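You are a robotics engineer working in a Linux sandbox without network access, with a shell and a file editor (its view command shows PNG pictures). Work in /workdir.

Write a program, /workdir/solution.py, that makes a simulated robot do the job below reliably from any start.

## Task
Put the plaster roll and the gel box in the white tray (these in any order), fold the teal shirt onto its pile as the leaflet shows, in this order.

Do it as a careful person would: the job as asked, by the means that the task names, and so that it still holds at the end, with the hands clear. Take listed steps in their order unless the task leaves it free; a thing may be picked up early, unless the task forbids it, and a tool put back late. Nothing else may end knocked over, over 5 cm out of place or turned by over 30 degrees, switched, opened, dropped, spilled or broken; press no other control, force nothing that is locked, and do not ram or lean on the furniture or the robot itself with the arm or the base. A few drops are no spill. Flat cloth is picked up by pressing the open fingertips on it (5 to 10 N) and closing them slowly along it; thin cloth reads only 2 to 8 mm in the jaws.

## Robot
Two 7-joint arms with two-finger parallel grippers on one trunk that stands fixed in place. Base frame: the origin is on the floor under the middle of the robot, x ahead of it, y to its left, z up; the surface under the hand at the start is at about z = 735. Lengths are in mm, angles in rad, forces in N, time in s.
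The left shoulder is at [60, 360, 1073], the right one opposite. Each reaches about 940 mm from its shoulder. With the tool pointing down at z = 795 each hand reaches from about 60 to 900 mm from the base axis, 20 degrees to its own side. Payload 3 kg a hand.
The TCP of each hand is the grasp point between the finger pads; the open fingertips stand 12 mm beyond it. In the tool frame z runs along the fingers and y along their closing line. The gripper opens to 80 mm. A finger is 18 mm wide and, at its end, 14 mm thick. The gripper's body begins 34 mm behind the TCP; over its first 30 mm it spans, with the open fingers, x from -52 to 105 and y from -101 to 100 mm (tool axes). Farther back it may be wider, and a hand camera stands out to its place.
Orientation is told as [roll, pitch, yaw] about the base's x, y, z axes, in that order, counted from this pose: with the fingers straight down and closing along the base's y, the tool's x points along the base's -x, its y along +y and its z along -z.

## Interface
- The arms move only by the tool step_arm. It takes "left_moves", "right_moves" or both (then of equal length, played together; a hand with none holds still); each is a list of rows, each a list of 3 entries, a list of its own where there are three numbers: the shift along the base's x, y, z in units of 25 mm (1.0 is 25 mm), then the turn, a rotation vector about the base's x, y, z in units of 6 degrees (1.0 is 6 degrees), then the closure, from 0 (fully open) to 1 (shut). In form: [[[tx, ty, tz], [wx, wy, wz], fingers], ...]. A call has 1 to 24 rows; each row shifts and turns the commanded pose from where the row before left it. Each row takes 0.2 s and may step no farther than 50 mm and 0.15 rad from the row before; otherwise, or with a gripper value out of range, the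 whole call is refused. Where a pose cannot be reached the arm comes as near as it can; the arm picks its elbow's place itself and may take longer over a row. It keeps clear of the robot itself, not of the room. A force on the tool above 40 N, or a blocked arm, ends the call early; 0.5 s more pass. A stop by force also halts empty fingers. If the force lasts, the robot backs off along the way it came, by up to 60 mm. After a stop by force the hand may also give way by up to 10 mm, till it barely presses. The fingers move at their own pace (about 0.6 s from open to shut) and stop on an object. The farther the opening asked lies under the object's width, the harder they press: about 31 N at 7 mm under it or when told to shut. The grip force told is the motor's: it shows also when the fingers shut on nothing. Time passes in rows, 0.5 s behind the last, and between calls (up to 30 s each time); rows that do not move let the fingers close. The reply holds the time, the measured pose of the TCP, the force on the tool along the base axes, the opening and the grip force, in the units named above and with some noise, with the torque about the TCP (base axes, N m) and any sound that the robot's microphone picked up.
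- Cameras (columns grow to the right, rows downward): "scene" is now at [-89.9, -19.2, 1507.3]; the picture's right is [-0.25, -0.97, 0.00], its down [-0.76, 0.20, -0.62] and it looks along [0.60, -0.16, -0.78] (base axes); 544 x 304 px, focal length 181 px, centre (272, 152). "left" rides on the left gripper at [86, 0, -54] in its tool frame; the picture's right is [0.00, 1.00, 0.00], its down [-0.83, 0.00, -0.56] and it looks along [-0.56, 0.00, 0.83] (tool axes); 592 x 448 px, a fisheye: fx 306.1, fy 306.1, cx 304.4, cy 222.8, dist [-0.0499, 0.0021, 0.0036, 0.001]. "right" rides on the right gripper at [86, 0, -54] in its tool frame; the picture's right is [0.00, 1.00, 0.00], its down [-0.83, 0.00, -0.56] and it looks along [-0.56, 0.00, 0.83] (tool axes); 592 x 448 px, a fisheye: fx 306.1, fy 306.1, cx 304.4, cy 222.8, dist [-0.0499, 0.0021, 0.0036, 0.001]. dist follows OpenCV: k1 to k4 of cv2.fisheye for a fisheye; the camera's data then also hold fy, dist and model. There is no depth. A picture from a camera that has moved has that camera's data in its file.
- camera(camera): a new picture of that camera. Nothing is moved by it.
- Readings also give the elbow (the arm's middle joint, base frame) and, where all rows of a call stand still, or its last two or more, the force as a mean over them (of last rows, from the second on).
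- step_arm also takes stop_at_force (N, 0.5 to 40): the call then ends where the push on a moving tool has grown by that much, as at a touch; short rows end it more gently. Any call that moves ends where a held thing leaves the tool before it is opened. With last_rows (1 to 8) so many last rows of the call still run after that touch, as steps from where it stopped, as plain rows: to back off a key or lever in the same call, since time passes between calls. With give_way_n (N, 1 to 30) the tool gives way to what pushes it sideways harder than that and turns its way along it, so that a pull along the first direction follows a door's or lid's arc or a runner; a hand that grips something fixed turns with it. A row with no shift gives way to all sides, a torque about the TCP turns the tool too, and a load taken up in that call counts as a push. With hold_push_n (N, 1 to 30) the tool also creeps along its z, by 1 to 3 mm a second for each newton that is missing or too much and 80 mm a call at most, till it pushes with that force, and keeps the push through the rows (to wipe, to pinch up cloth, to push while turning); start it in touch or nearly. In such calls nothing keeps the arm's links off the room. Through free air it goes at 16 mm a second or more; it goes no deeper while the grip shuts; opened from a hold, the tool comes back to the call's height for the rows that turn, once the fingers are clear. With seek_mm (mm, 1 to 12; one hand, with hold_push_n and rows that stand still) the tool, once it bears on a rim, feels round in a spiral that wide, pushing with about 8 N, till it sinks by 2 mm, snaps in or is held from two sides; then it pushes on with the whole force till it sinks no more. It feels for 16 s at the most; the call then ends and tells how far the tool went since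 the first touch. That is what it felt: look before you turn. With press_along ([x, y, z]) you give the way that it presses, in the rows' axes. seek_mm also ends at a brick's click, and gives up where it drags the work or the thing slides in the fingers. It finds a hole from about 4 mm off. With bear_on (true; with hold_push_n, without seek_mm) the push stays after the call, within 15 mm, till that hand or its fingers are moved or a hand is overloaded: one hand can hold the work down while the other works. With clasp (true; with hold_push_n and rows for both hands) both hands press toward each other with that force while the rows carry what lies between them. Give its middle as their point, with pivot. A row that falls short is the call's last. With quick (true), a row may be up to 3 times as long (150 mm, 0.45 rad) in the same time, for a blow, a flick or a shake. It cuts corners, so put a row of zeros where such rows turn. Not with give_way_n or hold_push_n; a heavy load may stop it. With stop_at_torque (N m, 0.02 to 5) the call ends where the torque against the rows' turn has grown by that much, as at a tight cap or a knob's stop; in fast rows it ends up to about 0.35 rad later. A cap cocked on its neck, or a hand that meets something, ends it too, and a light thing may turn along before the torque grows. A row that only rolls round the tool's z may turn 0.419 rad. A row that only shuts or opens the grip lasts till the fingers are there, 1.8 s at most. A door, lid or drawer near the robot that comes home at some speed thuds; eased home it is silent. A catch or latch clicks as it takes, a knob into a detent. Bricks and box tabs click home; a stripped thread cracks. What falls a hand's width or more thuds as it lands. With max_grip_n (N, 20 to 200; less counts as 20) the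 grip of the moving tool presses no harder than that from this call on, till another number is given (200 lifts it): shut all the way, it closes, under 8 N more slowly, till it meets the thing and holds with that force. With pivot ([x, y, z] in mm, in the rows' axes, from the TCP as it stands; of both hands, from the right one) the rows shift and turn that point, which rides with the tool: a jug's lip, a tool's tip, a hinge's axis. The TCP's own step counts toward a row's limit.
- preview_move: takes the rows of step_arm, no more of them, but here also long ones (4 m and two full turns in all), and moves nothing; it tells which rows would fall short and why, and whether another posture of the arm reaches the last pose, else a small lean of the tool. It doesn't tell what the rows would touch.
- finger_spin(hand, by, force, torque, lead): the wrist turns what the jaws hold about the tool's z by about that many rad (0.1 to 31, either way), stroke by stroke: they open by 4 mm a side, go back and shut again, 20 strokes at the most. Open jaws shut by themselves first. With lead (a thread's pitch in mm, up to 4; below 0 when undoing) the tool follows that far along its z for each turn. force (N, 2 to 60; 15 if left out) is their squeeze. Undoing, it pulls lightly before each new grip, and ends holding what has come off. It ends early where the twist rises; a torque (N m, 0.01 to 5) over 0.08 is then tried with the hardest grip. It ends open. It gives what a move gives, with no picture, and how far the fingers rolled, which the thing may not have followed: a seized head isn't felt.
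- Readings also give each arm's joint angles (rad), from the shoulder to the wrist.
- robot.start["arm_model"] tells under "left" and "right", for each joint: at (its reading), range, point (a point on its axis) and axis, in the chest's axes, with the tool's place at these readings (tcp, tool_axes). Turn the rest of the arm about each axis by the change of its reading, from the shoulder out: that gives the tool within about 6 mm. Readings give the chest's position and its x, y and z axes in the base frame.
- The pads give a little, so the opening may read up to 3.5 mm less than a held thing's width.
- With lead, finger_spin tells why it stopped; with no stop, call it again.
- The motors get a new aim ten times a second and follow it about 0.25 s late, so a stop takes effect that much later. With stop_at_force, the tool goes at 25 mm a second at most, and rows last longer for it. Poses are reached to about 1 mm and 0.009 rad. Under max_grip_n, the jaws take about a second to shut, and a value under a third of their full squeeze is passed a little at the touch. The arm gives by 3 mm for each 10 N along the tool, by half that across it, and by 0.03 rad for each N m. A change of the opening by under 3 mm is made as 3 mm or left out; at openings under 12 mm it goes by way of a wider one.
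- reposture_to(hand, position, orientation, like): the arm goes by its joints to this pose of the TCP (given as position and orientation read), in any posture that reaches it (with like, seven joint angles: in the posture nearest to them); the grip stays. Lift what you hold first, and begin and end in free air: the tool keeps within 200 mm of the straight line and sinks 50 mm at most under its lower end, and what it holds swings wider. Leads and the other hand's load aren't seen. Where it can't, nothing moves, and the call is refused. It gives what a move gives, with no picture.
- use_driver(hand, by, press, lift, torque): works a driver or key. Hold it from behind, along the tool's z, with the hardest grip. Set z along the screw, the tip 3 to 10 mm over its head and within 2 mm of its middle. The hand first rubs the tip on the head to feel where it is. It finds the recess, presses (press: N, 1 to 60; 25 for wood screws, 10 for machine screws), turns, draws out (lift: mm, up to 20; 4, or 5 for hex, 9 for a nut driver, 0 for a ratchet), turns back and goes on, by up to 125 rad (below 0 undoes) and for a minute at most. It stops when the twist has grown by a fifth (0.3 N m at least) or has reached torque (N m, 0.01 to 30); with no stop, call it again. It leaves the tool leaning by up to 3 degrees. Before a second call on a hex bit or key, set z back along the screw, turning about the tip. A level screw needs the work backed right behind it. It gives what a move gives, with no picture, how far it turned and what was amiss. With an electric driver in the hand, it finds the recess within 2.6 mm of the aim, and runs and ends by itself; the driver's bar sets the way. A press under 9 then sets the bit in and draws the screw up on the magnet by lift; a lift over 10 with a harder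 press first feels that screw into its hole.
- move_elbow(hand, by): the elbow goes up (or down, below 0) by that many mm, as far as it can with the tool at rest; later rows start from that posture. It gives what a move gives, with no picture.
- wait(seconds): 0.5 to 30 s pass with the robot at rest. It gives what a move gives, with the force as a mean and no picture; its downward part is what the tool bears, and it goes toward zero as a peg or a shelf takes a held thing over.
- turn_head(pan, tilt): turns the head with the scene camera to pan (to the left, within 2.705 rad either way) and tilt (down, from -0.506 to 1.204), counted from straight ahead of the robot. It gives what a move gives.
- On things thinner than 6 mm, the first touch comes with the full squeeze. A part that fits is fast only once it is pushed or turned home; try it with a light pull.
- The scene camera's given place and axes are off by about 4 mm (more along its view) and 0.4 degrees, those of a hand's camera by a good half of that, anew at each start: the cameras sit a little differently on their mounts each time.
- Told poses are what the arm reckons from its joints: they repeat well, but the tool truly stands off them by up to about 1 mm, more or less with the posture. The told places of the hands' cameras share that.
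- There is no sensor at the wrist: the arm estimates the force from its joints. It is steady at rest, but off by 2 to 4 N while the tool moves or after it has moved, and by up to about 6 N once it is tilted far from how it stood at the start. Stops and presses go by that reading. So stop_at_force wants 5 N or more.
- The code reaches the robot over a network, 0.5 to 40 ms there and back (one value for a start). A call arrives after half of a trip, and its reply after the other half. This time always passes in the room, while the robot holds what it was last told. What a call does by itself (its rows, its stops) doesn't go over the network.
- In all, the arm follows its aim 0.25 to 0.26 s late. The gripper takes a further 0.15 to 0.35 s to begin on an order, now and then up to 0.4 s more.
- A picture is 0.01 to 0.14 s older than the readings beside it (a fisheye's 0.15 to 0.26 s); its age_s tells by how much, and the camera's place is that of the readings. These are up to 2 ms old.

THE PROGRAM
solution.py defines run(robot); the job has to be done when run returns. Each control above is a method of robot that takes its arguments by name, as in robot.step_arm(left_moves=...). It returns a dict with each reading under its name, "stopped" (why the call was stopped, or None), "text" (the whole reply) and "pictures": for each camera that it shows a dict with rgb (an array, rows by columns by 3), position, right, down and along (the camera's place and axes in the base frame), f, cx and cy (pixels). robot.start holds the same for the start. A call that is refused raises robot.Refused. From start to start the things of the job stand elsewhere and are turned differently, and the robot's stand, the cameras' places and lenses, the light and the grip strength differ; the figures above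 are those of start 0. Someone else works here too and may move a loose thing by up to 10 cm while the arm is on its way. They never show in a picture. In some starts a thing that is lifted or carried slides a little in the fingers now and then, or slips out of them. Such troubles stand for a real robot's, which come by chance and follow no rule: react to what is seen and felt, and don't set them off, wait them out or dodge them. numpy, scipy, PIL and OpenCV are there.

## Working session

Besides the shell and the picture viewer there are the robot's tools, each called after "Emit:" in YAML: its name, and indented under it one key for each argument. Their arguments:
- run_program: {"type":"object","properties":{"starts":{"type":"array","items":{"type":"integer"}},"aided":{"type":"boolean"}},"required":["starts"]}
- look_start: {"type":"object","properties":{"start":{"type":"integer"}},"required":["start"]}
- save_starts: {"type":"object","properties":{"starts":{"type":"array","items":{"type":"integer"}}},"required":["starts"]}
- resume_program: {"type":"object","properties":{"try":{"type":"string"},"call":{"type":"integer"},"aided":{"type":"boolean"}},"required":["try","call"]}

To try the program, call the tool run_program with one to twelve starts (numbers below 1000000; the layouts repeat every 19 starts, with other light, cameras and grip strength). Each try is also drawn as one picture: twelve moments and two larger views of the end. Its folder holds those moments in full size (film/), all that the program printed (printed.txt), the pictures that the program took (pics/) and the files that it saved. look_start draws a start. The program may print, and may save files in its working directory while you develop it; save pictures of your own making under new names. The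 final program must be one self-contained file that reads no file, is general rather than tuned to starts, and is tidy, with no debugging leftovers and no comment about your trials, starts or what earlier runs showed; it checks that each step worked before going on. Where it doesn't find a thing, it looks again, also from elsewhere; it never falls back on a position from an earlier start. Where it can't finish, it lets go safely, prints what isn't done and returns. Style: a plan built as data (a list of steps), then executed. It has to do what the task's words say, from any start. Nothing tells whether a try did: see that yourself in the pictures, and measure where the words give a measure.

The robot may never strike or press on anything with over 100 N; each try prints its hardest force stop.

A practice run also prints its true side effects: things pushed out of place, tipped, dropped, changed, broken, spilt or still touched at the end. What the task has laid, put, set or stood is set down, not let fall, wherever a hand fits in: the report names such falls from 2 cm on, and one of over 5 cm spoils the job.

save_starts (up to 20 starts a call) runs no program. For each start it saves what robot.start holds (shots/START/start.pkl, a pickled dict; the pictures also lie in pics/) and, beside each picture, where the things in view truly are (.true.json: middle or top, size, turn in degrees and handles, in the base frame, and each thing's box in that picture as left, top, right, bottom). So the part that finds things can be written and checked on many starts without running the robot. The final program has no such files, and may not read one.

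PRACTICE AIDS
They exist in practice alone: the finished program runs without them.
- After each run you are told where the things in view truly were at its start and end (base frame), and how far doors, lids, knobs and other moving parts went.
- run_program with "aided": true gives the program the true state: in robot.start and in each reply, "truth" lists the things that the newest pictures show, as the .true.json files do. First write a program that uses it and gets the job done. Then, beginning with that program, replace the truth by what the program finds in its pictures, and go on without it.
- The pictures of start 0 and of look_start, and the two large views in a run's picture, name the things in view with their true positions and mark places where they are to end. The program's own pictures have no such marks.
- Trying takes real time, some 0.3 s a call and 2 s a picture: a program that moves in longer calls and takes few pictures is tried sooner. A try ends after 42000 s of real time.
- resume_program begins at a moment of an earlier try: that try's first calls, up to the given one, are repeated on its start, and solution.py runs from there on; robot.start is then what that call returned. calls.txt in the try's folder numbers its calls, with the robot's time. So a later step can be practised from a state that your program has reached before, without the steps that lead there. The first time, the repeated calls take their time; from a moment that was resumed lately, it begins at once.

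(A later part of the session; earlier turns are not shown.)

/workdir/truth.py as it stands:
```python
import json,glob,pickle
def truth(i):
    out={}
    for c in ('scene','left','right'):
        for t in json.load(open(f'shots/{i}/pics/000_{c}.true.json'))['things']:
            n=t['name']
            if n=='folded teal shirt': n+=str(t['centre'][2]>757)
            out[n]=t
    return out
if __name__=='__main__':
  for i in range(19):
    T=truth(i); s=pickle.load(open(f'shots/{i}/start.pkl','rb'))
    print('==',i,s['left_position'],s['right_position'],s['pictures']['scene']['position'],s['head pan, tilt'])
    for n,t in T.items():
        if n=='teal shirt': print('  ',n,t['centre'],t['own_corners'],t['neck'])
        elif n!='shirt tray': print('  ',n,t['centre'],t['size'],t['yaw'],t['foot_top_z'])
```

```bash
cd /workdir; sed -i "s/elif n!='shirt tray': print.*/elif n!='shirt tray': print('  ',n,t.get('centre'),t.get('size'),t.get('yaw'),t.get('foot_top_z')) if 'size' in t else print('   ',t)/" truth.py; python3 truth.py
```

```text
== 0 [562.7, 234.7, 1035.6] [574.7, -272.7, 1069.7] [ -89.9  -19.2 1507.3] [-0.253, 0.897]
   plaster roll [738.0, 117.0, 747.0] [44.0, 44.0, 25.0] 5.0 [735.0, 760.0]
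   gel box [467.0, 51.0, 748.0] [85.0, 32.0, 26.0] -35.0 [735.0, 761.0]
   teal shirt [661.0, -200.0, 737.0] [[429.0, -367.0, 737.0], [430.0, -34.0, 737.0], [776.0, 52.0, 738.0], [776.0, -453.0, 738.0]] [864.0, -200.0, 737.0]
   white tray [575.0, 210.0, 750.0] [130.0, 160.0, 30.0] -83.0 [735.0, 765.0]
   red tape gun [589.0, 404.0, 764.0] [307.0, 125.0, 58.0] 10.0 [735.0, 793.0]
   folded teal shirtTrue [596.0, -560.0, 766.0] [189.0, 229.0, 21.0] -97.0 [756.0, 777.0]
   folded teal shirtFalse [593.0, -574.0, 745.0] [189.0, 229.0, 21.0] -99.0 [733.0, 757.0]
== 1 [407.0, 53.0, 1070.5] [495.3, -298.3, 1049.4] [ -88.5  -22.2 1510.6] [-0.286, 0.855]
   plaster roll [553.0, -22.0, 747.0] [44.0, 44.0, 25.0] -94.0 [735.0, 760.0]
   gel box [543.0, -94.0, 748.0] [85.0, 32.0, 26.0] 16.0 [735.0, 761.0]
   teal shirt [661.0, -300.0, 737.0] [[429.0, -467.0, 737.0], [430.0, -134.0, 737.0], [776.0, -48.0, 738.0], [776.0, -553.0, 738.0]] [864.0, -300.0, 737.0]
   white tray [586.0, 109.0, 750.0] [130.0, 160.0, 30.0] -88.0 [735.0, 765.0]
== 2 [542.0, 243.6, 981.7] [552.1, -197.6, 1028.6] [ -86.4   -5.3 1509.1] [-0.068, 0.873]
   plaster roll [379.0, 72.0, 747.0] [44.0, 44.0, 25.0] -92.0 [735.0, 760.0]
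   gel box [526.0, 75.0, 748.0] [85.0, 32.0, 26.0] 27.0 [735.0, 761.0]
   teal shirt [611.0, -150.0, 737.0] [[379.0, -317.0, 737.0], [380.0, 16.0, 737.0], [726.0, 102.0, 738.0], [726.0, -403.0, 738.0]] [814.0, -150.0, 737.0]
   white tray [488.0, 260.0, 750.0] [130.0, 160.0, 30.0] -86.0 [735.0, 765.0]
   red tape gun [539.0, 454.0, 764.0] [307.0, 125.0, 58.0] 10.0 [735.0, 793.0]
== 3 [573.4, 264.3, 976.9] [519.1, -237.3, 1010.3] [ -83.8   -5.9 1513.2] [-0.075, 0.822]
   plaster roll [546.0, 47.0, 747.0] [44.0, 44.0, 25.0] -104.0 [735.0, 760.0]
   gel box [636.0, 40.0, 748.0] [85.0, 32.0, 26.0] -162.0 [735.0, 761.0]
   teal shirt [711.0, -200.0, 737.0] [[479.0, -367.0, 737.0], [480.0, -34.0, 737.0], [826.0, 52.0, 738.0], [826.0, -453.0, 738.0]] [914.0, -200.0, 737.0]
   white tray [555.0, 173.0, 750.0] [130.0, 160.0, 30.0] -93.0 [735.0, 765.0]
   red tape gun [639.0, 404.0, 764.0] [307.0, 125.0, 58.0] 10.0 [735.0, 793.0]
    {'name': 'brown carton right wall', 'centre': [605.0, 610.0, 739.0], 'moves': 'turns', 'axis': [-1.0, 0.0, 0.0], 'pivot': [605.0, 680.0, 738.0], 'now': 2.0, 'shut_open': [90.0, 0.0], 'box': [626, 202, 634, 220]}
    {'name': 'brown carton right bottom flap', 'centre': [523.0, 610.0, 739.0], 'handles': [[495.0, 632.0, 738.0]], 'moves': 'turns', 'axis': [0.0, 1.0, -0.03], 'pivot': [558.0, 610.0, 739.0], 'now': -0.0, 'shut_open': [90.0, 0.0]}
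   folded teal shirtTrue [644.0, -560.0, 766.0] [189.0, 229.0, 21.0] -89.0 [756.0, 777.0]
    {'name': 'brown carton right top flap', 'centre': [688.0, 610.0, 739.0], 'handles': [[715.0, 610.0, 739.0]], 'moves': 'turns', 'axis': [0.0, -1.0, 0.03], 'pivot': [652.0, 610.0, 739.0], 'now': -0.0, 'shut_open': [90.0, 0.0]}
   folded teal shirtFalse [643.0, -569.0, 745.0] [189.0, 229.0, 21.0] -91.0 [733.0, 757.0]
    {'name': 'brown carton back wall', 'centre': [605.0, 640.0, 746.0], 'moves': 'turns', 'axis': [-1.0, 0.0, 0.0], 'pivot': [605.0, 540.0, 744.0], 'now': 178.0, 'shut_open': [90.0, 0.0], 'box': [627, 205, 634, 223]}
    {'name': 'brown carton back bottom flap', 'centre': [519.0, 640.0, 746.0], 'handles': [[492.0, 608.0, 746.0]], 'moves': 'turns', 'axis': [0.0, -1.0, 0.0], 'pivot': [554.0, 640.0, 746.0], 'now': 0.0, 'shut_open': [90.0, 0.0]}
== 4 [607.9, 282.2, 1063.1] [477.0, -212.6, 1063.9] [ -85.5   -4.9 1510.3] [-0.063, 0.857]
   plaster roll [493.0, 25.0, 747.0] [44.0, 44.0, 25.0] -103.0 [735.0, 760.0]
   gel box [577.0, 31.0, 748.0] [85.0, 32.0, 26.0] 0.0 [735.0, 761.0]
   teal shirt [661.0, -200.0, 737.0] [[429.0, -367.0, 737.0], [430.0, -34.0, 737.0], [776.0, 52.0, 738.0], [776.0, -453.0, 738.0]] [864.0, -200.0, 737.0]
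   red tape gun [589.0, 404.0, 764.0] [307.0, 125.0, 58.0] 10.0 [735.0, 793.0]
   white tray [590.0, 201.0, 750.0] [130.0, 160.0, 30.0] -119.0 [735.0, 765.0]
== 5 [522.8, 179.8, 1037.4] [555.1, -191.9, 986.6] [ -87.6  -16.2 1509.7] [-0.209, 0.866]
   plaster roll [537.0, 46.0, 747.0] [44.0, 44.0, 25.0] -126.0 [735.0, 760.0]
   gel box [766.0, 127.0, 748.0] [85.0, 32.0, 26.0] -107.0 [735.0, 761.0]
   teal shirt [711.0, -200.0, 737.0] [[479.0, -367.0, 737.0], [480.0, -34.0, 737.0], [826.0, 52.0, 738.0], [826.0, -453.0, 738.0]] [914.0, -200.0, 737.0]
   white tray [546.0, 180.0, 750.0] [130.0, 160.0, 30.0] -86.0 [735.0, 765.0]
   red tape gun [639.0, 404.0, 764.0] [307.0, 125.0, 58.0] 10.0 [735.0, 793.0]
== 6 [593.6, 175.9, 983.3] [524.4, -252.7, 988.0] [ -84.8   -8.9 1512. ] [-0.112, 0.838]
   plaster roll [597.0, 0.0, 747.0] [44.0, 44.0, 25.0] -71.0 [735.0, 760.0]
   gel box [732.0, 99.0, 748.0] [85.0, 32.0, 26.0] -8.0 [735.0, 761.0]
   teal shirt [711.0, -200.0, 737.0] [[479.0, -367.0, 737.0], [480.0, -34.0, 737.0], [826.0, 52.0, 738.0], [826.0, -453.0, 738.0]] [914.0, -200.0, 737.0]
   white tray [545.0, 173.0, 750.0] [130.0, 160.0, 30.0] -90.0 [735.0, 765.0]
   red tape gun [639.0, 404.0, 764.0] [307.0, 125.0, 58.0] 10.0 [735.0, 793.0]
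   folded teal shirtTrue [581.0, -552.0, 766.0] [189.0, 229.0, 21.0] -86.0 [756.0, 777.0]
   folded teal shirtFalse [583.0, -558.0, 745.0] [189.0, 229.0, 21.0] -89.0 [733.0, 757.0]
== 7 [526.6, 234.8, 1068.5] [488.5, -199.0, 982.1] [ -86.6   -5.8 1508.8] [-0.075, 0.876]
   plaster roll [386.0, 77.0, 747.0] [44.0, 44.0, 25.0] -114.0 [735.0, 760.0]
   gel box [577.0, 102.0, 748.0] [85.0, 32.0, 26.0] 10.0 [735.0, 761.0]
   teal shirt [611.0, -150.0, 737.0] [[380.0, -317.0, 737.0], [380.0, 16.0, 737.0], [726.0, 102.0, 738.0], [726.0, -402.0, 738.0]] [814.0, -150.0, 737.0]
   white tray [515.0, 236.0, 750.0] [130.0, 160.0, 30.0] -71.0 [735.0, 765.0]
   folded teal shirtTrue [528.0, -509.0, 766.0] [189.0, 229.0, 21.0] -93.0 [756.0, 777.0]
   red tape gun [539.0, 454.0, 764.0] [307.0, 125.0, 58.0] 10.0 [735.0, 793.0]
   folded teal shirtFalse [526.0, -521.0, 745.0] [189.0, 229.0, 21.0] -96.0 [733.0, 757.0]
== 8 [500.8, 185.1, 1037.0] [461.9, -267.8, 980.7] [ -91.5  -20.3 1505.8] [-0.272, 0.916]
   plaster roll [389.0, -2.0, 747.0] [44.0, 44.0, 25.0] -107.0 [735.0, 760.0]
   gel box [484.0, 6.0, 748.0] [85.0, 32.0, 26.0] -7.0 [735.0, 761.0]
   teal shirt [611.0, -250.0, 737.0] [[379.0, -417.0, 737.0], [380.0, -84.0, 737.0], [726.0, 2.0, 738.0], [726.0, -503.0, 738.0]] [814.0, -250.0, 737.0]
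   white tray [466.0, 133.0, 750.0] [130.0, 160.0, 30.0] -75.0 [735.0, 765.0]
   red tape gun [539.0, 354.0, 764.0] [307.0, 125.0, 58.0] 10.0 [735.0, 793.0]
   folded teal shirtTrue [500.0, -582.0, 766.0] [189.0, 229.0, 21.0] -95.0 [756.0, 777.0]
   folded teal shirtFalse [498.0, -595.0, 745.0] [189.0, 229.0, 21.0] -97.0 [733.0, 757.0]
== 9 [527.6, 89.0, 978.4] [502.4, -379.5, 979.3] [ -86.9  -18.  1511.3] [-0.23, 0.846]
   plaster roll [577.0, -14.0, 747.0] [44.0, 44.0, 25.0] -118.0 [735.0, 760.0]
   gel box [621.0, -92.0, 748.0] [85.0, 32.0, 26.0] 0.0 [735.0, 761.0]
   teal shirt [661.0, -300.0, 737.0] [[430.0, -467.0, 737.0], [430.0, -134.0, 737.0], [776.0, -48.0, 738.0], [776.0, -552.0, 738.0]] [864.0, -300.0, 737.0]
   white tray [521.0, 130.0, 750.0] [130.0, 160.0, 30.0] -94.0 [735.0, 765.0]
   red tape gun [589.0, 304.0, 764.0] [307.0, 125.0, 58.0] 10.0 [735.0, 793.0]
   folded teal shirtTrue [550.0, -680.0, 766.0] [189.0, 229.0, 21.0] -81.0 [756.0, 777.0]
   folded teal shirtFalse [552.0, -683.0, 745.0] [189.0, 229.0, 21.0] -84.0 [733.0, 757.0]
== 10 [567.7, 197.8, 1026.3] [507.2, -194.4, 1000.1] [ -86.6   -5.6 1509. ] [-0.072, 0.874]
   plaster roll [433.0, 81.0, 747.0] [44.0, 44.0, 25.0] -117.0 [735.0, 760.0]
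   gel box [540.0, 7.0, 748.0] [85.0, 32.0, 26.0] -1.0 [735.0, 761.0]
   teal shirt [661.0, -200.0, 737.0] [[429.0, -367.0, 737.0], [430.0, -34.0, 737.0], [776.0, 52.0, 738.0], [776.0, -453.0, 738.0]] [864.0, -200.0, 737.0]
   white tray [604.0, 189.0, 750.0] [130.0, 160.0, 30.0] -62.0 [735.0, 765.0]
   red tape gun [589.0, 404.0, 764.0] [307.0, 125.0, 58.0] 10.0 [735.0, 793.0]
== 11 [527.9, 166.8, 1012.7] [511.4, -360.7, 971.7] [ -89.1  -18.  1508.1] [-0.237, 0.888]
   plaster roll [410.0, -15.0, 747.0] [44.0, 44.0, 25.0] -83.0 [735.0, 760.0]
   gel box [495.0, -24.0, 748.0] [85.0, 32.0, 26.0] -13.0 [735.0, 761.0]
   teal shirt [611.0, -250.0, 737.0] [[379.0, -417.0, 737.0], [380.0, -84.0, 737.0], [726.0, 2.0, 738.0], [726.0, -503.0, 738.0]] [814.0, -250.0, 737.0]
   white tray [514.0, 152.0, 750.0] [130.0, 160.0, 30.0] -101.0 [735.0, 765.0]
   folded teal shirtTrue [502.0, -600.0, 766.0] [189.0, 229.0, 21.0] -95.0 [756.0, 777.0]
   red tape gun [539.0, 354.0, 764.0] [307.0, 125.0, 58.0] 10.0 [735.0, 793.0]
   folded teal shirtFalse [500.0, -613.0, 745.0] [189.0, 229.0, 21.0] -98.0 [733.0, 757.0]
== 12 [627.6, 195.1, 1055.3] [503.9, -247.3, 1048.5] [ -87.2  -11.1 1508.9] [-0.145, 0.876]
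   plaster roll [375.0, 3.0, 747.0] [44.0, 44.0, 25.0] -103.0 [735.0, 760.0]
   gel box [503.0, -16.0, 748.0] [85.0, 32.0, 26.0] 3.0 [735.0, 761.0]
   teal shirt [611.0, -250.0, 737.0] [[379.0, -417.0, 737.0], [380.0, -84.0, 737.0], [726.0, 2.0, 738.0], [726.0, -503.0, 738.0]] [814.0, -250.0, 737.0]
   red tape gun [539.0, 354.0, 764.0] [307.0, 125.0, 58.0] 10.0 [735.0, 793.0]
   white tray [441.0, 122.0, 750.0] [130.0, 160.0, 30.0] -98.0 [735.0, 765.0]
== 13 [494.5, 294.0, 1013.3] [652.7, -124.8, 1060.4] [ -87.9   -4.  1507. ] [-0.054, 0.902]
   plaster roll [391.0, 203.0, 747.0] [44.0, 44.0, 25.0] -87.0 [735.0, 760.0]
   gel box [498.0, 169.0, 748.0] [85.0, 32.0, 26.0] -9.0 [735.0, 761.0]
   teal shirt [611.0, -100.0, 737.0] [[380.0, -267.0, 737.0], [380.0, 66.0, 737.0], [726.0, 152.0, 738.0], [726.0, -352.0, 738.0]] [814.0, -100.0, 737.0]
   white tray [445.0, 320.0, 750.0] [130.0, 160.0, 30.0] -94.0 [735.0, 765.0]
   red tape gun [539.0, 504.0, 764.0] [307.0, 125.0, 58.0] 10.0 [735.0, 793.0]
== 14 [559.7, 335.2, 994.9] [556.6, -179.1, 1043.3] [-8.57e+01 -1.40e+00  1.51e+03] [-0.019, 0.862]
   plaster roll [474.0, 72.0, 747.0] [44.0, 44.0, 25.0] -81.0 [735.0, 760.0]
   gel box [619.0, 104.0, 748.0] [85.0, 32.0, 26.0] -4.0 [735.0, 761.0]
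   teal shirt [611.0, -150.0, 737.0] [[379.0, -317.0, 737.0], [380.0, 16.0, 737.0], [726.0, 102.0, 738.0], [726.0, -403.0, 738.0]] [814.0, -150.0, 737.0]
   red tape gun [539.0, 454.0, 764.0] [307.0, 125.0, 58.0] 10.0 [735.0, 793.0]
   white tray [588.0, 247.0, 750.0] [130.0, 160.0, 30.0] -69.0 [735.0, 765.0]
    {'name': 'brown carton right top flap', 'centre': [588.0, 660.0, 739.0], 'handles': [[615.0, 660.0, 739.0]], 'moves': 'turns', 'axis': [0.0, -1.0, 0.03], 'pivot': [552.0, 660.0, 739.0], 'now': -0.0, 'shut_open': [90.0, 0.0]}
    {'name': 'brown carton right wall', 'centre': [505.0, 660.0, 739.0], 'moves': 'turns', 'axis': [-1.0, 0.0, 0.0], 'pivot': [505.0, 730.0, 738.0], 'now': 2.0, 'shut_open': [90.0, 0.0]}
    {'name': 'brown carton back top flap', 'centre': [591.0, 690.0, 746.0], 'handles': [[619.0, 690.0, 746.0]], 'moves': 'turns', 'axis': [0.0, 1.0, 0.0], 'pivot': [556.0, 690.0, 746.0], 'now': 0.0, 'shut_open': [90.0, 0.0], 'box': [630, 189, 633, 195]}
    {'name': 'brown carton right bottom flap', 'centre': [423.0, 660.0, 739.0], 'handles': [[395.0, 682.0, 738.0]], 'moves': 'turns', 'axis': [0.0, 1.0, -0.03], 'pivot': [458.0, 660.0, 739.0], 'now': -0.0, 'shut_open': [90.0, 0.0]}
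    {'name': 'brown carton back wall', 'centre': [505.0, 690.0, 746.0], 'moves': 'turns', 'axis': [-1.0, 0.0, 0.0], 'pivot': [505.0, 590.0, 744.0], 'now': 178.0, 'shut_open': [90.0, 0.0]}
== 15 [534.6, 237.6, 1076.5] [639.8, -274.2, 1062.4] [ -87.7  -13.2 1508.8] [-0.173, 0.878]
   plaster roll [438.0, 90.0, 747.0] [44.0, 44.0, 25.0] -83.0 [735.0, 760.0]
   gel box [533.0, 114.0, 748.0] [85.0, 32.0, 26.0] -19.0 [735.0, 761.0]
   teal shirt [661.0, -150.0, 737.0] [[429.0, -317.0, 737.0], [430.0, 16.0, 737.0], [776.0, 102.0, 738.0], [776.0, -403.0, 738.0]] [864.0, -150.0, 737.0]
   white tray [568.0, 236.0, 750.0] [130.0, 160.0, 30.0] -85.0 [735.0, 765.0]
   folded teal shirtTrue [563.0, -511.0, 766.0] [189.0, 229.0, 21.0] -98.0 [756.0, 777.0]
   red tape gun [589.0, 454.0, 764.0] [307.0, 125.0, 58.0] 10.0 [735.0, 793.0]
   folded teal shirtFalse [560.0, -525.0, 745.0] [189.0, 229.0, 21.0] -101.0 [733.0, 757.0]
== 16 [629.4, 123.2, 1041.6] [553.5, -345.8, 1007.6] [ -92.7  -27.3 1507.2] [-0.367, 0.899]
   plaster roll [383.0, -94.0, 747.0] [44.0, 44.0, 25.0] -111.0 [735.0, 760.0]
   gel box [485.0, -40.0, 748.0] [85.0, 32.0, 26.0] 19.0 [735.0, 761.0]
   teal shirt [611.0, -300.0, 737.0] [[379.0, -467.0, 737.0], [380.0, -134.0, 737.0], [726.0, -48.0, 738.0], [726.0, -553.0, 738.0]] [814.0, -300.0, 737.0]
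   white tray [539.0, 89.0, 750.0] [130.0, 160.0, 30.0] -102.0 [735.0, 765.0]
   red tape gun [539.0, 304.0, 764.0] [307.0, 125.0, 58.0] 10.0 [735.0, 793.0]
   folded teal shirtTrue [513.0, -670.0, 766.0] [189.0, 229.0, 21.0] -104.0 [756.0, 777.0]
   folded teal shirtFalse [509.0, -680.0, 745.0] [189.0, 229.0, 21.0] -106.0 [733.0, 757.0]
== 17 [478.8, 79.0, 1038.8] [404.3, -329.2, 1030.2] [ -93.7  -26.9 1505.6] [-0.365, 0.92]
   plaster roll [392.0, -26.0, 747.0] [44.0, 44.0, 25.0] -53.0 [735.0, 760.0]
   gel box [488.0, -30.0, 748.0] [85.0, 32.0, 26.0] -17.0 [735.0, 761.0]
   teal shirt [611.0, -300.0, 737.0] [[379.0, -467.0, 737.0], [380.0, -134.0, 737.0], [726.0, -48.0, 738.0], [726.0, -553.0, 738.0]] [814.0, -300.0, 737.0]
   white tray [536.0, 88.0, 750.0] [130.0, 160.0, 30.0] -97.0 [735.0, 765.0]
   red tape gun [539.0, 304.0, 764.0] [307.0, 125.0, 58.0] 10.0 [735.0, 793.0]
== 18 [647.4, 181.4, 1013.7] [482.8, -235.9, 969.3] [ -83.7   -4.2 1513.1] [-0.051, 0.822]
   plaster roll [550.0, 55.0, 747.0] [44.0, 44.0, 25.0] -92.0 [735.0, 760.0]
   gel box [648.0, 34.0, 748.0] [85.0, 32.0, 26.0] 1.0 [735.0, 761.0]
   teal shirt [711.0, -200.0, 737.0] [[480.0, -367.0, 737.0], [480.0, -34.0, 737.0], [826.0, 52.0, 738.0], [826.0, -452.0, 738.0]] [914.0, -200.0, 737.0]
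   white tray [594.0, 188.0, 750.0] [130.0, 160.0, 30.0] -63.0 [735.0, 765.0]
   red tape gun [639.0, 404.0, 764.0] [307.0, 125.0, 58.0] 10.0 [735.0, 793.0]
   folded teal shirtTrue [620.0, -598.0, 766.0] [189.0, 229.0, 21.0] -98.0 [756.0, 777.0]
```

```bash
cd /workdir; cat > solution.py <<'E'
import numpy as np, pickle
from scipy.spatial.transform import Rotation as R
def go(robot, r, hand, p, rv=(0,0,0), g=0):
    p0=np.array(r[hand+'_position']); d=np.array(p)-p0
    n=int(max(np.linalg.norm(d)/40, np.linalg.norm(rv)/0.12))+1
    rows=[[list(d/n/25), list(np.array(rv)/n/np.radians(6)), g]]*n
    return robot.step_arm(**{hand+'_moves':rows})
def run(robot):
    r=robot.start
    r=go(robot,r,'right',[680,-560,1000],(0,-0.3,0))
    print(r['text']); print(r.keys(), r['pictures'].keys())
    c=robot.camera(camera='right'); print(c['text'], c.keys())
    r=go(robot,r,'right',[760,-600,930],(0,-0.2,0))
    c=robot.camera(camera='right')
    r=go(robot,r,'right',[640,-560,900],(0,0.8,0))
    c=robot.camera(camera='right')
    r=go(robot,r,'right',[640,-300,900],(0,0,0))
    c=robot.camera(camera='right')
    r=go(robot,r,'right',[740,-200,1000],(0,0.2,0))
    c=robot.camera(camera='right')
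    print(r['text'])
    print(robot.preview_move(left_moves=[[[5,-15,-10],[0,0,0],0]]))
E
```

```text
(no output)
```

Emit:
run_program:
  starts: [0]
  aided: true

```text
start 0: the program ran to its end; ended at 9 s after 11 calls; force stops 0; side effects: none; picture: runs/003_start0/film.png
truly, at the start (base frame, mm): plaster roll middle [738.0, 117.0, 747.0], turned 5.0 degrees; shirt tray top [575.0, 210.0, 739.0], turned -83.0 degrees; gel box middle [467.0, 51.0, 748.0], turned -35.0 degrees; teal shirt middle [661.0, -200.0, 737.0], its own corners (two of the hem, then the upper outer ends) [[429.0, -367.0, 737.0], [430.0, -34.0, 737.0], [776.0, 52.0, 738.0], [776.0, -453.0, 738.0]], the middle of its top edge [864.0, -200.0, 737.0], 100% lying open; white tray middle [575.0, 210.0, 750.0], turned -83.0 degrees; red tape gun middle [589.0, 404.0, 764.0], turned 10.0 degrees; folded teal shirt middle [596.0, -560.0, 766.0], turned -97.0 degrees; folded teal shirt middle [593.0, -574.0, 745.0], turned -99.0 degrees
truly, at the end (base frame, mm): plaster roll middle [738.0, 117.0, 747.0], turned 5.0 degrees; shirt tray top [575.0, 210.0, 739.0], turned -83.0 degrees; gel box middle [467.0, 51.0, 748.0], turned -35.0 degrees; teal shirt middle [661.0, -200.0, 737.0], its own corners (two of the hem, then the upper outer ends) [[429.0, -367.0, 737.0], [430.0, -34.0, 737.0], [776.0, 52.0, 738.0], [776.0, -453.0, 738.0]], the middle of its top edge [864.0, -200.0, 737.0], 100% lying open; white tray middle [575.0, 210.0, 750.0], turned -83.0 degrees; red tape gun middle [589.0, 404.0, 764.0], turned 10.0 degrees; folded teal shirt middle [596.0, -560.0, 766.0], turned -97.0 degrees
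: [-0.01, -0.14, 0.06]
left_width: 80.0
left_finger_force: 0.0
left_joint angles: [0.108, -0.049, 0.134, 2.224, 0.009, 0.967, 0.237]
left_elbow: [125.1, 342.0, 1393.1]
right_position: [731.7, -207.4, 992.2]
right_orientation: [0.0, 0.485, 0.003]
right_force: [1.1, 0.3, 2.9]
right_wrist_torque: [-0.02, -0.05, 0.22]
right_width: 80.0
right_finger_force: 0.1
right_joint angles: [0.194, 1.138, -0.009, 0.426, 0.106, 2.054, 0.211]
right_elbow: [376.0, -299.1, 1130.0]
right hand out of reach, approached as far as the arm can: row 5 (row 5: the arm is stretched; short by 13.0 mm and 0.017 rad)
right joints allow a turn about the tool's z of: [1.92, -3.84]
chest position: [-0.1, -0.3, 1073.0]
chest axes: [[1.0, 0.0, 0.0], [0.0, 1.0, 0.0001], [0.0, -0.0001, 1.0]]
head pan, tilt: [-0.253, 0.897]
{'stopped': None, 'text': 'left hand would fall short: row 1 (row 1: the arm would meet the other arm; short by 23.0 mm and 0.0 rad; no clear posture reaches the last pose from here; it does with the tool turned by [0.0, -0.524, 0.0] rad about the base axes)', 'left hand would fall short': 'row 1 (row 1: the arm would meet the other arm; short by 23.0 mm and 0.0 rad; no clear posture reaches the last pose from here; it does with the tool turned by [0.0, -0.524, 0.0] rad about the base axes)', 'truth': [{'name': 'plaster roll', 'centre': [738.0, 117.0, 747.0], 'size': [44.0, 44.0, 25.0], 'yaw': 5.0, 'tilt': 0, 'foot_top_z': [735.0, 760.0]}, {'name': 'shirt tray', 'top': [575.0, 210.0, 739.0], 'size': [124.0, 154.0], 'yaw': -83.0}, {'name': 'gel box', 'centre': [467.0, 51.0, 748.0], 'size': [85.0, 32.0, 26.0], 'yaw': -35.0, 'tilt': 0, 'foot_top_z': [735.0, 761.0]}, {'name': 'teal shirt', 'centre': [661.0, -200.0, 737.0], 'corners': [[776.0, -453.0, 738.0], [776.0, 52.0, 738.0], [430.0, -34.0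, 737.0], [429.0, -367.0, 737.0]], 'top_z': 743.0, 'own_corners': [[429.0, -367.0, 737.0], [430.0, -34.0, 737.0], [776.0, 52.0, 738.0], [776.0, -453.0, 738.0]], 'lies_open': 1.0, 'neck': [864.0, -200.0, 737.0]}, {'name': 'white tray', 'centre': [575.0, 210.0, 750.0], 'size': [130.0, 160.0, 30.0], 'yaw': -83.0, 'tilt': 0, 'foot_top_z': [735.0, 765.0]}, {'name': 'red tape gun', 'centre': [589.0, 404.0, 764.0], 'size': [307.0, 125.0, 58.0], 'yaw': 10.0, 'tilt': 0, 'foot_top_z': [735.0, 793.0], 'handles': [[500.0, 371.0, 764.0]]}, {'name': 'folded teal shirt', 'centre': [596.0, -560.0, 766.0], 'size': [189.0, 229.0, 21.0], 'yaw': -97.0, 'tilt': 0, 'foot_top_z': [756.0, 777.0]}], 'pictures': {}}
```

```bash
cd /workdir; ls -R runs/003_start0; cat runs/003_start0/calls.txt; head -c 3500 runs/003_start0/printed.txt
```

```text
runs/003_start0:
calls.txt
film
film.png
pics
printed.txt
solution.py

runs/003_start0/film:
00_0s.png
01_0s.png
02_0s.png
03_5s.png
04_5s.png
05_5s.png
06_5s.png
07_5s.png
08_5s.png
09_9s.png
10_9s.png
11_9s.png

runs/003_start0/pics:
000_left.json
000_left.png
000_right.json
000_right.png
000_scene.json
000_scene.png
002_right.json
002_right.png
004_right.json
004_right.png
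007_right.json
007_right.png
009_right.json
009_right.png
011_right.json
011_right.png
1 2.1 s step_arm
2 2.1 s camera
3 3.4 s step_arm
4 3.4 s camera
5 5.5 s step_arm
6 5.5 s camera
7 7.4 s step_arm
8 7.4 s camera
9 9.4 s step_arm
10 9.4 s camera
11 9.4 s preview_move
clock: 2.1
left_position: [562.7, 235.1, 1035.6]
left_orientation: [0.0, -0.002, 0.0]
left_force: [0.3, -0.1, -0.2]
left_wrist_torque: [0.07, -0.02, -0.05]
left_width: 80.0
left_finger_force: 0.0
left_joint angles: [0.108, -0.049, 0.134, 2.224, 0.007, 0.967, 0.237]
left_elbow: [125.1, 342.0, 1393.1]
right_position: [680.1, -559.7, 1000.6]
right_orientation: [-0.002, -0.299, 0.009]
right_force: [-1.7, 3.3, 0.7]
right_wrist_torque: [-0.27, -0.11, -0.26]
right_width: 80.0
right_finger_force: 0.1
right_joint angles: [-0.215, 0.265, -0.113, 1.998, 0.216, 0.606, -0.489]
right_elbow: [216.0, -404.2, 1355.9]
right joints allow a turn about the tool's z of: [2.967, -3.316]
chest position: [-0.3, 0.2, 1073.0]
chest axes: [[1.0, -0.0001, 0.0002], [0.0001, 1.0, -0.0004], [-0.0002, 0.0004, 1.0]]
head pan, tilt: [-0.253, 0.897]
dict_keys(['stopped', 'text', 'clock', 'left_position', 'left_orientation', 'left_force', 'left_wrist_torque', 'left_width', 'left_finger_force', 'left_joint angles', 'left_elbow', 'right_position', 'right_orientation', 'right_force', 'right_wrist_torque', 'right_width', 'right_finger_force', 'right_joint angles', 'right_elbow', "right joints allow a turn about the tool's z of", 'chest position', 'chest axes', 'head pan, tilt', 'truth', 'pictures']) dict_keys([])
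taken dict_keys(['stopped', 'text', 'taken', 'truth', 'pictures'])
clock: 9.4
left_position: [562.9, 234.8, 1035.6]
left_orientation: [0.0, 0.0, 0.0]
left_force: [0.3, -0.2, 0.9]
left_wrist_torque: [-0.01, -0.14, 0.06]
left_width: 80.0
left_finger_force: 0.0
left_joint angles: [0.108, -0.049, 0.134, 2.224, 0.009, 0.967, 0.237]
left_elbow: [125.1, 342.0, 1393.1]
right_position: [731.7, -207.4, 992.2]
right_orientation: [0.0, 0.485, 0.003]
right_force: [1.1, 0.3, 2.9]
right_wrist_torque: [-0.02, -0.05, 0.22]
right_width: 80.0
right_finger_force: 0.1
right_joint angles: [0.194, 1.138, -0.009, 0.426, 0.106, 2.054, 0.211]
right_elbow: [376.0, -299.1, 1130.0]
right hand out of reach, approached as far as the arm can: row 5 (row 5: the arm is stretched; short by 13.0 mm and 0.017 rad)
right joints allow a turn about the tool's z of: [1.92, -3.84]
chest position: [-0.1, -0.3, 1073.0]
chest axes: [[1.0, 0.0, 0.0], [0.0, 1.0, 0.0001], [0.0, -0.0001, 1.0]]
head pan, tilt: [-0.253, 0.897]
{'stopped': None, 'text': 'left hand would fall short: row 1 (row 1: the arm would meet the other arm; short by 23.0 mm and 0.0 rad; no clear posture reaches the last pose from here; it does with the tool turned by [0.0, -0.524, 0.0] rad about the base axes)', 'left hand would fall short': 'row 1 (row 1: the arm would meet the other arm; short by 23.0 mm and 0.0 rad; no clear posture reaches the last pose from here; it does with the tool turned by [0.0, -0.524, 0.0] rad about the base axes)', 'truth': [{'name': 'plaster roll', 'centre': [738.0, 117.0, 747.0], 'size': [44.0, 44.0, 25.0], 'yaw': 5.0, 'tilt': 0, 'foot_top_z': [735.0, 760.0]}, {'name': 'shirt tray', 'top': [575.0, 210.0, 739.0], 'size': [124.0, 154.0], 'yaw': -83.0}, {'name': 'gel box', 'centre': [467.0, 51.0, 748.0], 'size': [85.0, 32.0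, 26.0], 'yaw': -35.0, 'tilt': 0, 'foot_top_z': [735.0, 761.0]}, {'name': 'teal shirt', 'centre': [661.0, -200.0, 737.0], 'corners': [[776.0, -453.0, 738.0], [776.0, 52.0, 738.0], [430.0, -34.0, 737.0], [429.0, -367.0, 737.0]], 'top_z': 743.0, 'own_corners': [[429.0, -367.0, 737.0], [430.0, -34.0, 737.0], [776.0, 52.0, 738.0], [776.0, -453.0, 738.0]], 'lies_open': 1.0, 'neck': [864.0, -200.0, 737.0]}
```

View /workdir/runs/003_start0/film.png

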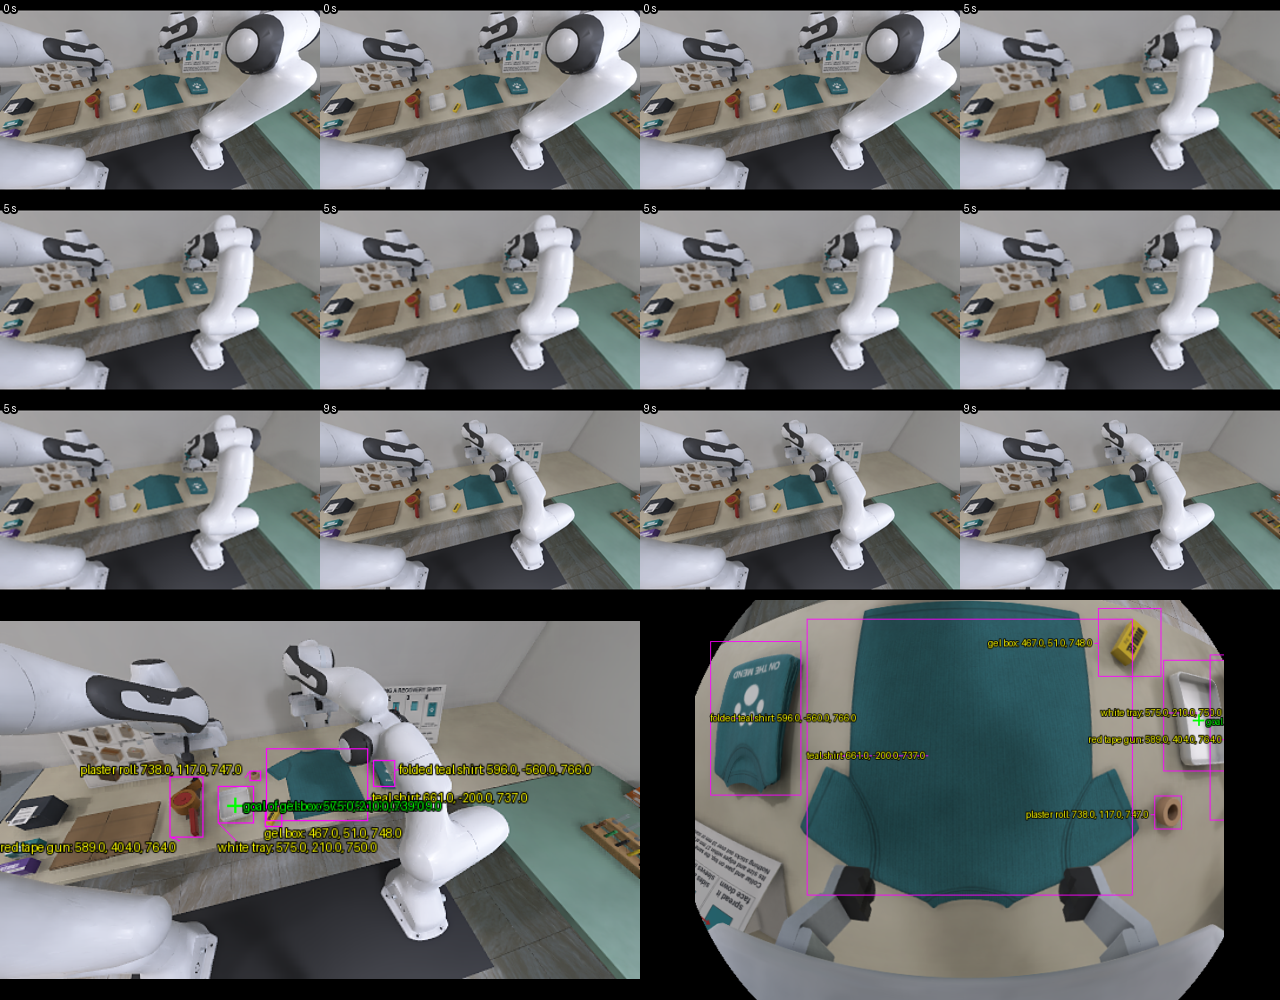

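```bash
cd /workdir; python3 -c "
import cv2,numpy as np
d='runs/003_start0/pics/'
ims=[cv2.resize(cv2.imread(d+f'{i:03d}_right.png')[::-1,::-1],None,fx=1.6,fy=1.6,interpolation=cv2.INTER_CUBIC) for i in (2,4,7,9)]
cv2.imwrite('v/a.png',np.vstack([np.hstack(ims[:2]),np.hstack(ims[2:])]))"
```

```text
(no output)
```

View /workdir/v/a.png

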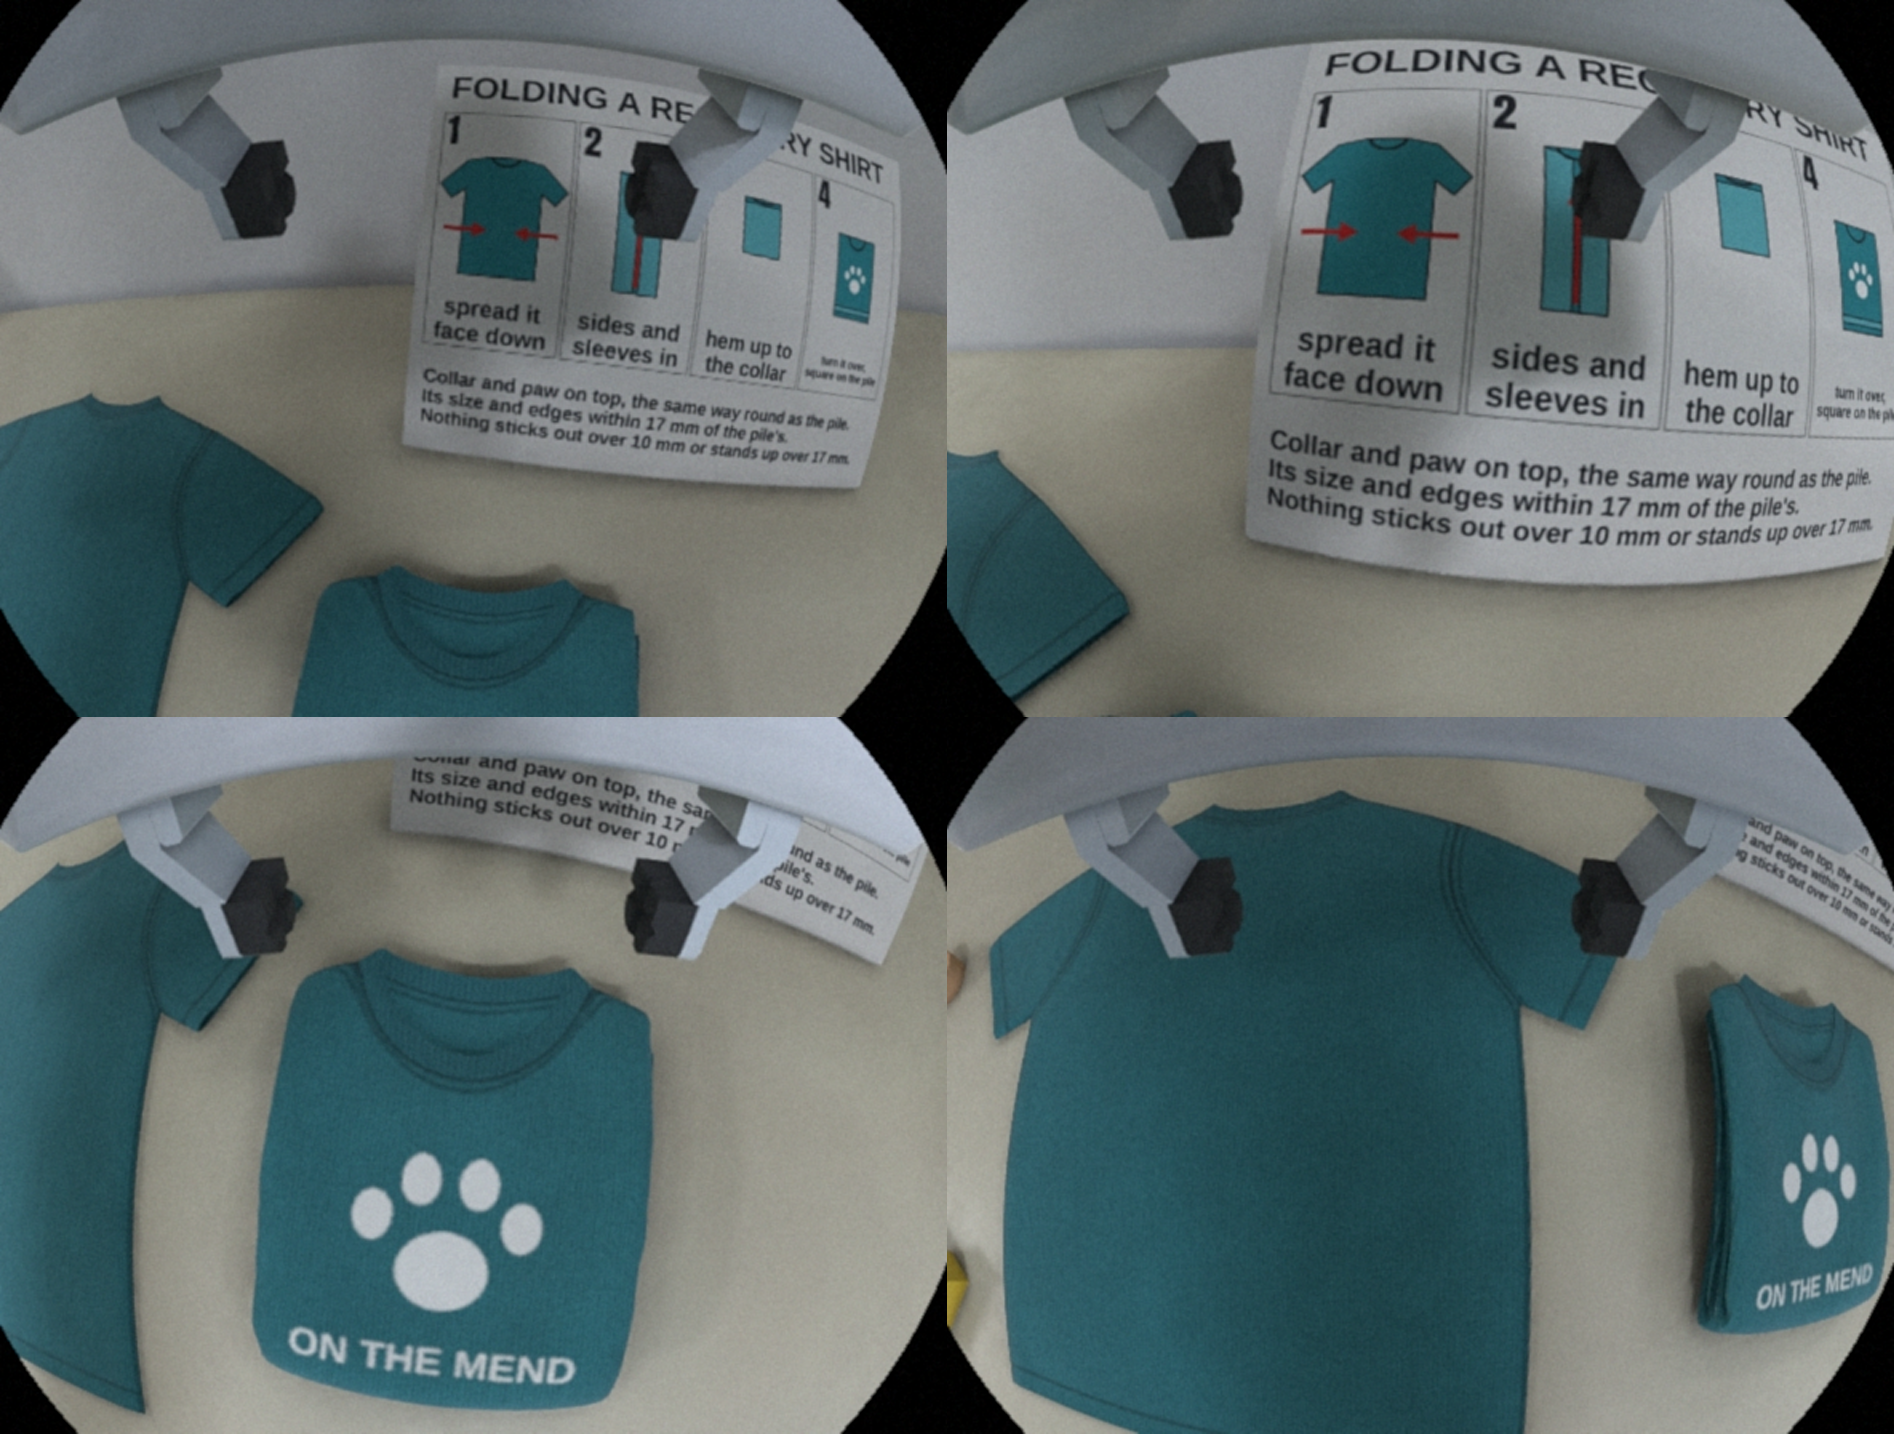

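```bash
cd /workdir
cat > lib.py <<'E'
import numpy as np, cv2, pickle, time
from scipy.spatial.transform import Rotation as Rot
R0=np.diag([-1.,1.,-1.])
def rz(a): return Rot.from_euler('z',a,degrees=True).as_matrix()
def ry(a): return Rot.from_euler('y',a,degrees=True).as_matrix()
def rx(a): return Rot.from_euler('x',a,degrees=True).as_matrix()
def ori(yaw=0,pitch=0,roll=0): return rz(yaw)@ry(pitch)@rx(roll)@R0
def look(d,up=(0,0,1)):
    "tool rotation whose camera looks along d, with picture upside down wrt up"
    d=np.array(d,float); d/=np.linalg.norm(d); u=np.array(up,float); u=u-d*(u@d); u/=np.linalg.norm(u)
    W=np.c_[np.cross(u,d),u,d]; T=np.c_[[0,1,0],[-.827,0,-.562],[-.562,0,.827]]
    return Rot.from_matrix(W@T.T).as_matrix()
class Bot:
    def __init__(s,robot):
        s.robot=robot; s.r=robot.start; s.n=0
        if 'left_position' not in s.r: s.r=robot.wait(seconds=0.5)
        s.p={};s.R={};s.g={}
        for h in('left','right'):
            s.sync(h); s.g[h]=1.0 if s.r[h+'_finger_force']>5 else max(0,1-s.r[h+'_width']/80)
    def meas(s,h):
        return np.array(s.r[h+'_position']),Rot.from_euler('xyz',s.r[h+'_orientation']).as_matrix()@R0
    def sync(s,h): s.p[h],s.R[h]=s.meas(h)
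    def rows(s,h,way,step,turn):
        p,R,g=s.p[h],s.R[h],s.g[h]; out=[]
        for w in way:
            out.append((p,R,g,w))
            p=p if w[0] is None else np.array(w[0],float); R=R if w[1] is None else w[1]; g=g if w[2] is None else w[2]
        return out
    def path(s,ways,step=40,turn=0.12,nmin=1,**kw):
        "ways: hand -> list of (p,R,g)"
        hs=list(ways); rows={h:[] for h in hs}
        for k in range(len(ways[hs[0]])):
            seg={};n=nmin
            for h in hs:
                w=tuple(ways[h][k])+(None,None)
                p=s.p[h] if w[0] is None else np.array(w[0],float); R=s.R[h] if w[1] is None else w[1]; g=s.g[h] if w[2] is None else w[2]
                d=p-s.p[h]; v=Rot.from_matrix(R@s.R[h].T).as_rotvec()
                n=max(n,int(np.ceil(np.linalg.norm(d)/step-1e-6)),int(np.ceil(np.linalg.norm(v)/turn-1e-6)))
                seg[h]=(d,v,s.g[h],g); s.p[h],s.R[h],s.g[h]=p,R,g
            for h in hs:
                d,v,g0,g=seg[h]
                rows[h]+=[[(d/n/25).tolist(),(v/n/np.radians(6)).tolist(),float(np.clip(g0+(g-g0)*(i+1)/n,0,1))] for i in range(n)]
        N=len(rows[hs[0]])
        for i in range(0,N,24):
            s.r=s.robot.step_arm(**{h+'_moves':rows[h][i:i+24] for h in hs},**kw)
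            short=[k for k in s.r if 'reach' in k or 'short' in k]
            for k in short: print('  !',k,s.r[k])
            if s.r['stopped']:
                if 'stop_at_force' not in kw: print('  stopped:',s.r['stopped'])
                break
        for h in hs:
            if s.r['stopped'] or 'hold_push_n' in kw or np.linalg.norm(s.meas(h)[0]-s.p[h])>6: s.sync(h)
        return s.r
    def go(s,h,p=None,R=None,g=None,**kw): return s.path({h:[(p,R,g)]},**kw)
    def st(s,h,tag=''):
        r=s.r; print(tag,h[0],r['clock'],r[h+'_position'],np.round(np.degrees(r[h+'_orientation'])),'F',r[h+'_force'],'w',r[h+'_width'],r[h+'_finger_force'])
    def pic(s,c):
        r=s.robot.camera(camera=c); s.truth=r.get('truth'); return r['pictures'][c]
    def shirt(s):
        for t in (s.truth or []):
            if t['name']=='teal shirt': print('  shirt',{k:v for k,v in t.items() if k not in('name','corners','box')})
    def pinch(s,h,xy,R,w=40,z0=762,push=7,n=10):
        s.go(h,[xy[0],xy[1],z0+30],R,1-w/80)
        s.go(h,[xy[0],xy[1],z0])
        s.go(h,[xy[0],xy[1],738],step=3,stop_at_force=5); s.st(h,'touch')
        s.go(h,nmin=3,hold_push_n=push); s.st(h,'push')
        s.go(h,g=1,nmin=n,hold_push_n=push); s.st(h,'shut')
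def project(c,P):
    d=np.asarray(P,float)-np.array(c['position']); x=d@np.array(c['right']); y=d@np.array(c['down']); z=d@np.array(c['along'])
    if c.get('model')=='fisheye':
        r=np.hypot(x,y)+1e-9; t=np.arctan2(r,z); k=c['dist']; td=t*(1+k[0]*t**2+k[1]*t**4+k[2]*t**6+k[3]*t**8)
        return np.stack([c['cx']+c['f']*td*x/r,c['cy']+c['fy']*td*y/r],-1)
    return np.stack([c['cx']+c['f']*x/z,c['cy']+c['f']*y/z],-1)
def ortho(c,z,x0,x1,y0,y1,res=1.):
    X,Y=np.meshgrid(np.arange(x1,x0,-res),np.arange(y1,y0,-res),indexing='ij')
    uv=project(c,np.stack([X,Y,X*0+z],-1)).astype(np.float32)
    return cv2.remap(c['rgb'],uv[...,0],uv[...,1],cv2.INTER_LINEAR)
E
cat > mk.sh <<'E'
#!/bin/bash
cat lib.py "$@" > solution.py; python3 -m py_compile solution.py
E
chmod +x mk.sh
cat > sheet.py <<'E'
import sys,glob,cv2,numpy as np,os
# sheet.py RUN [cols] [scale] [from] [to]
d=sys.argv[1]
if d=='last': d=sorted(glob.glob('runs/*'),key=os.path.getmtime)[-1]
elif not os.path.isdir(d): d=glob.glob(f'runs/{int(d):03d}_*')[0]
cols=int(sys.argv[2]) if len(sys.argv)>2 else 3
sc=float(sys.argv[3]) if len(sys.argv)>3 else .8
a=int(sys.argv[4]) if len(sys.argv)>4 else 1
b=int(sys.argv[5]) if len(sys.argv)>5 else 9999
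ims=[]
for f in sorted(glob.glob(d+'/pics/*.png')):
    n=os.path.basename(f)[:-4]
    if not a<=int(n.split('_')[0])<=b: continue
    im=cv2.imread(f)
    if 'scene' in n: im=cv2.resize(im[40:230,170:421],(592,448),interpolation=cv2.INTER_CUBIC)
    else: im=im[::-1,::-1].copy()
    im=(255*(im/255.)**0.7).astype(np.uint8)
    im=cv2.resize(im,None,fx=sc,fy=sc,interpolation=cv2.INTER_AREA); cv2.putText(im,n,(3,14),0,.5,(0,0,255),1); ims.append(im)
while len(ims)%cols: ims.append(ims[0]*0)
cv2.imwrite('v/a.png',np.vstack([np.hstack(ims[i:i+cols]) for i in range(0,len(ims),cols)])); print(d,len(ims))
E
cat > e.py <<'E'
def run(robot):
    b=Bot(robot)
    def see(): b.pic('left'); b.pic('right'); b.shirt()
    b.go('left',[480,-50,880],look([0,-1,-.45]))
    b.pinch('right',[450,-345],ori(),w=40); see()
    b.go('right',b.p['right']+[0,10,40],step=10); b.st('right'); see()
    b.go('right',[450,-290,815],step=10); b.st('right'); see()
    b.go('right',[450,-245,760],step=10); b.st('right'); see()
    b.go('right',g=0.6,nmin=4); b.go('right',b.p['right']+[0,0,60],step=15); see()
    b.go('right',[600,-250,1000],ori(0,15)); see()
E
./mk.sh e.py
```

```text
(no output)
```

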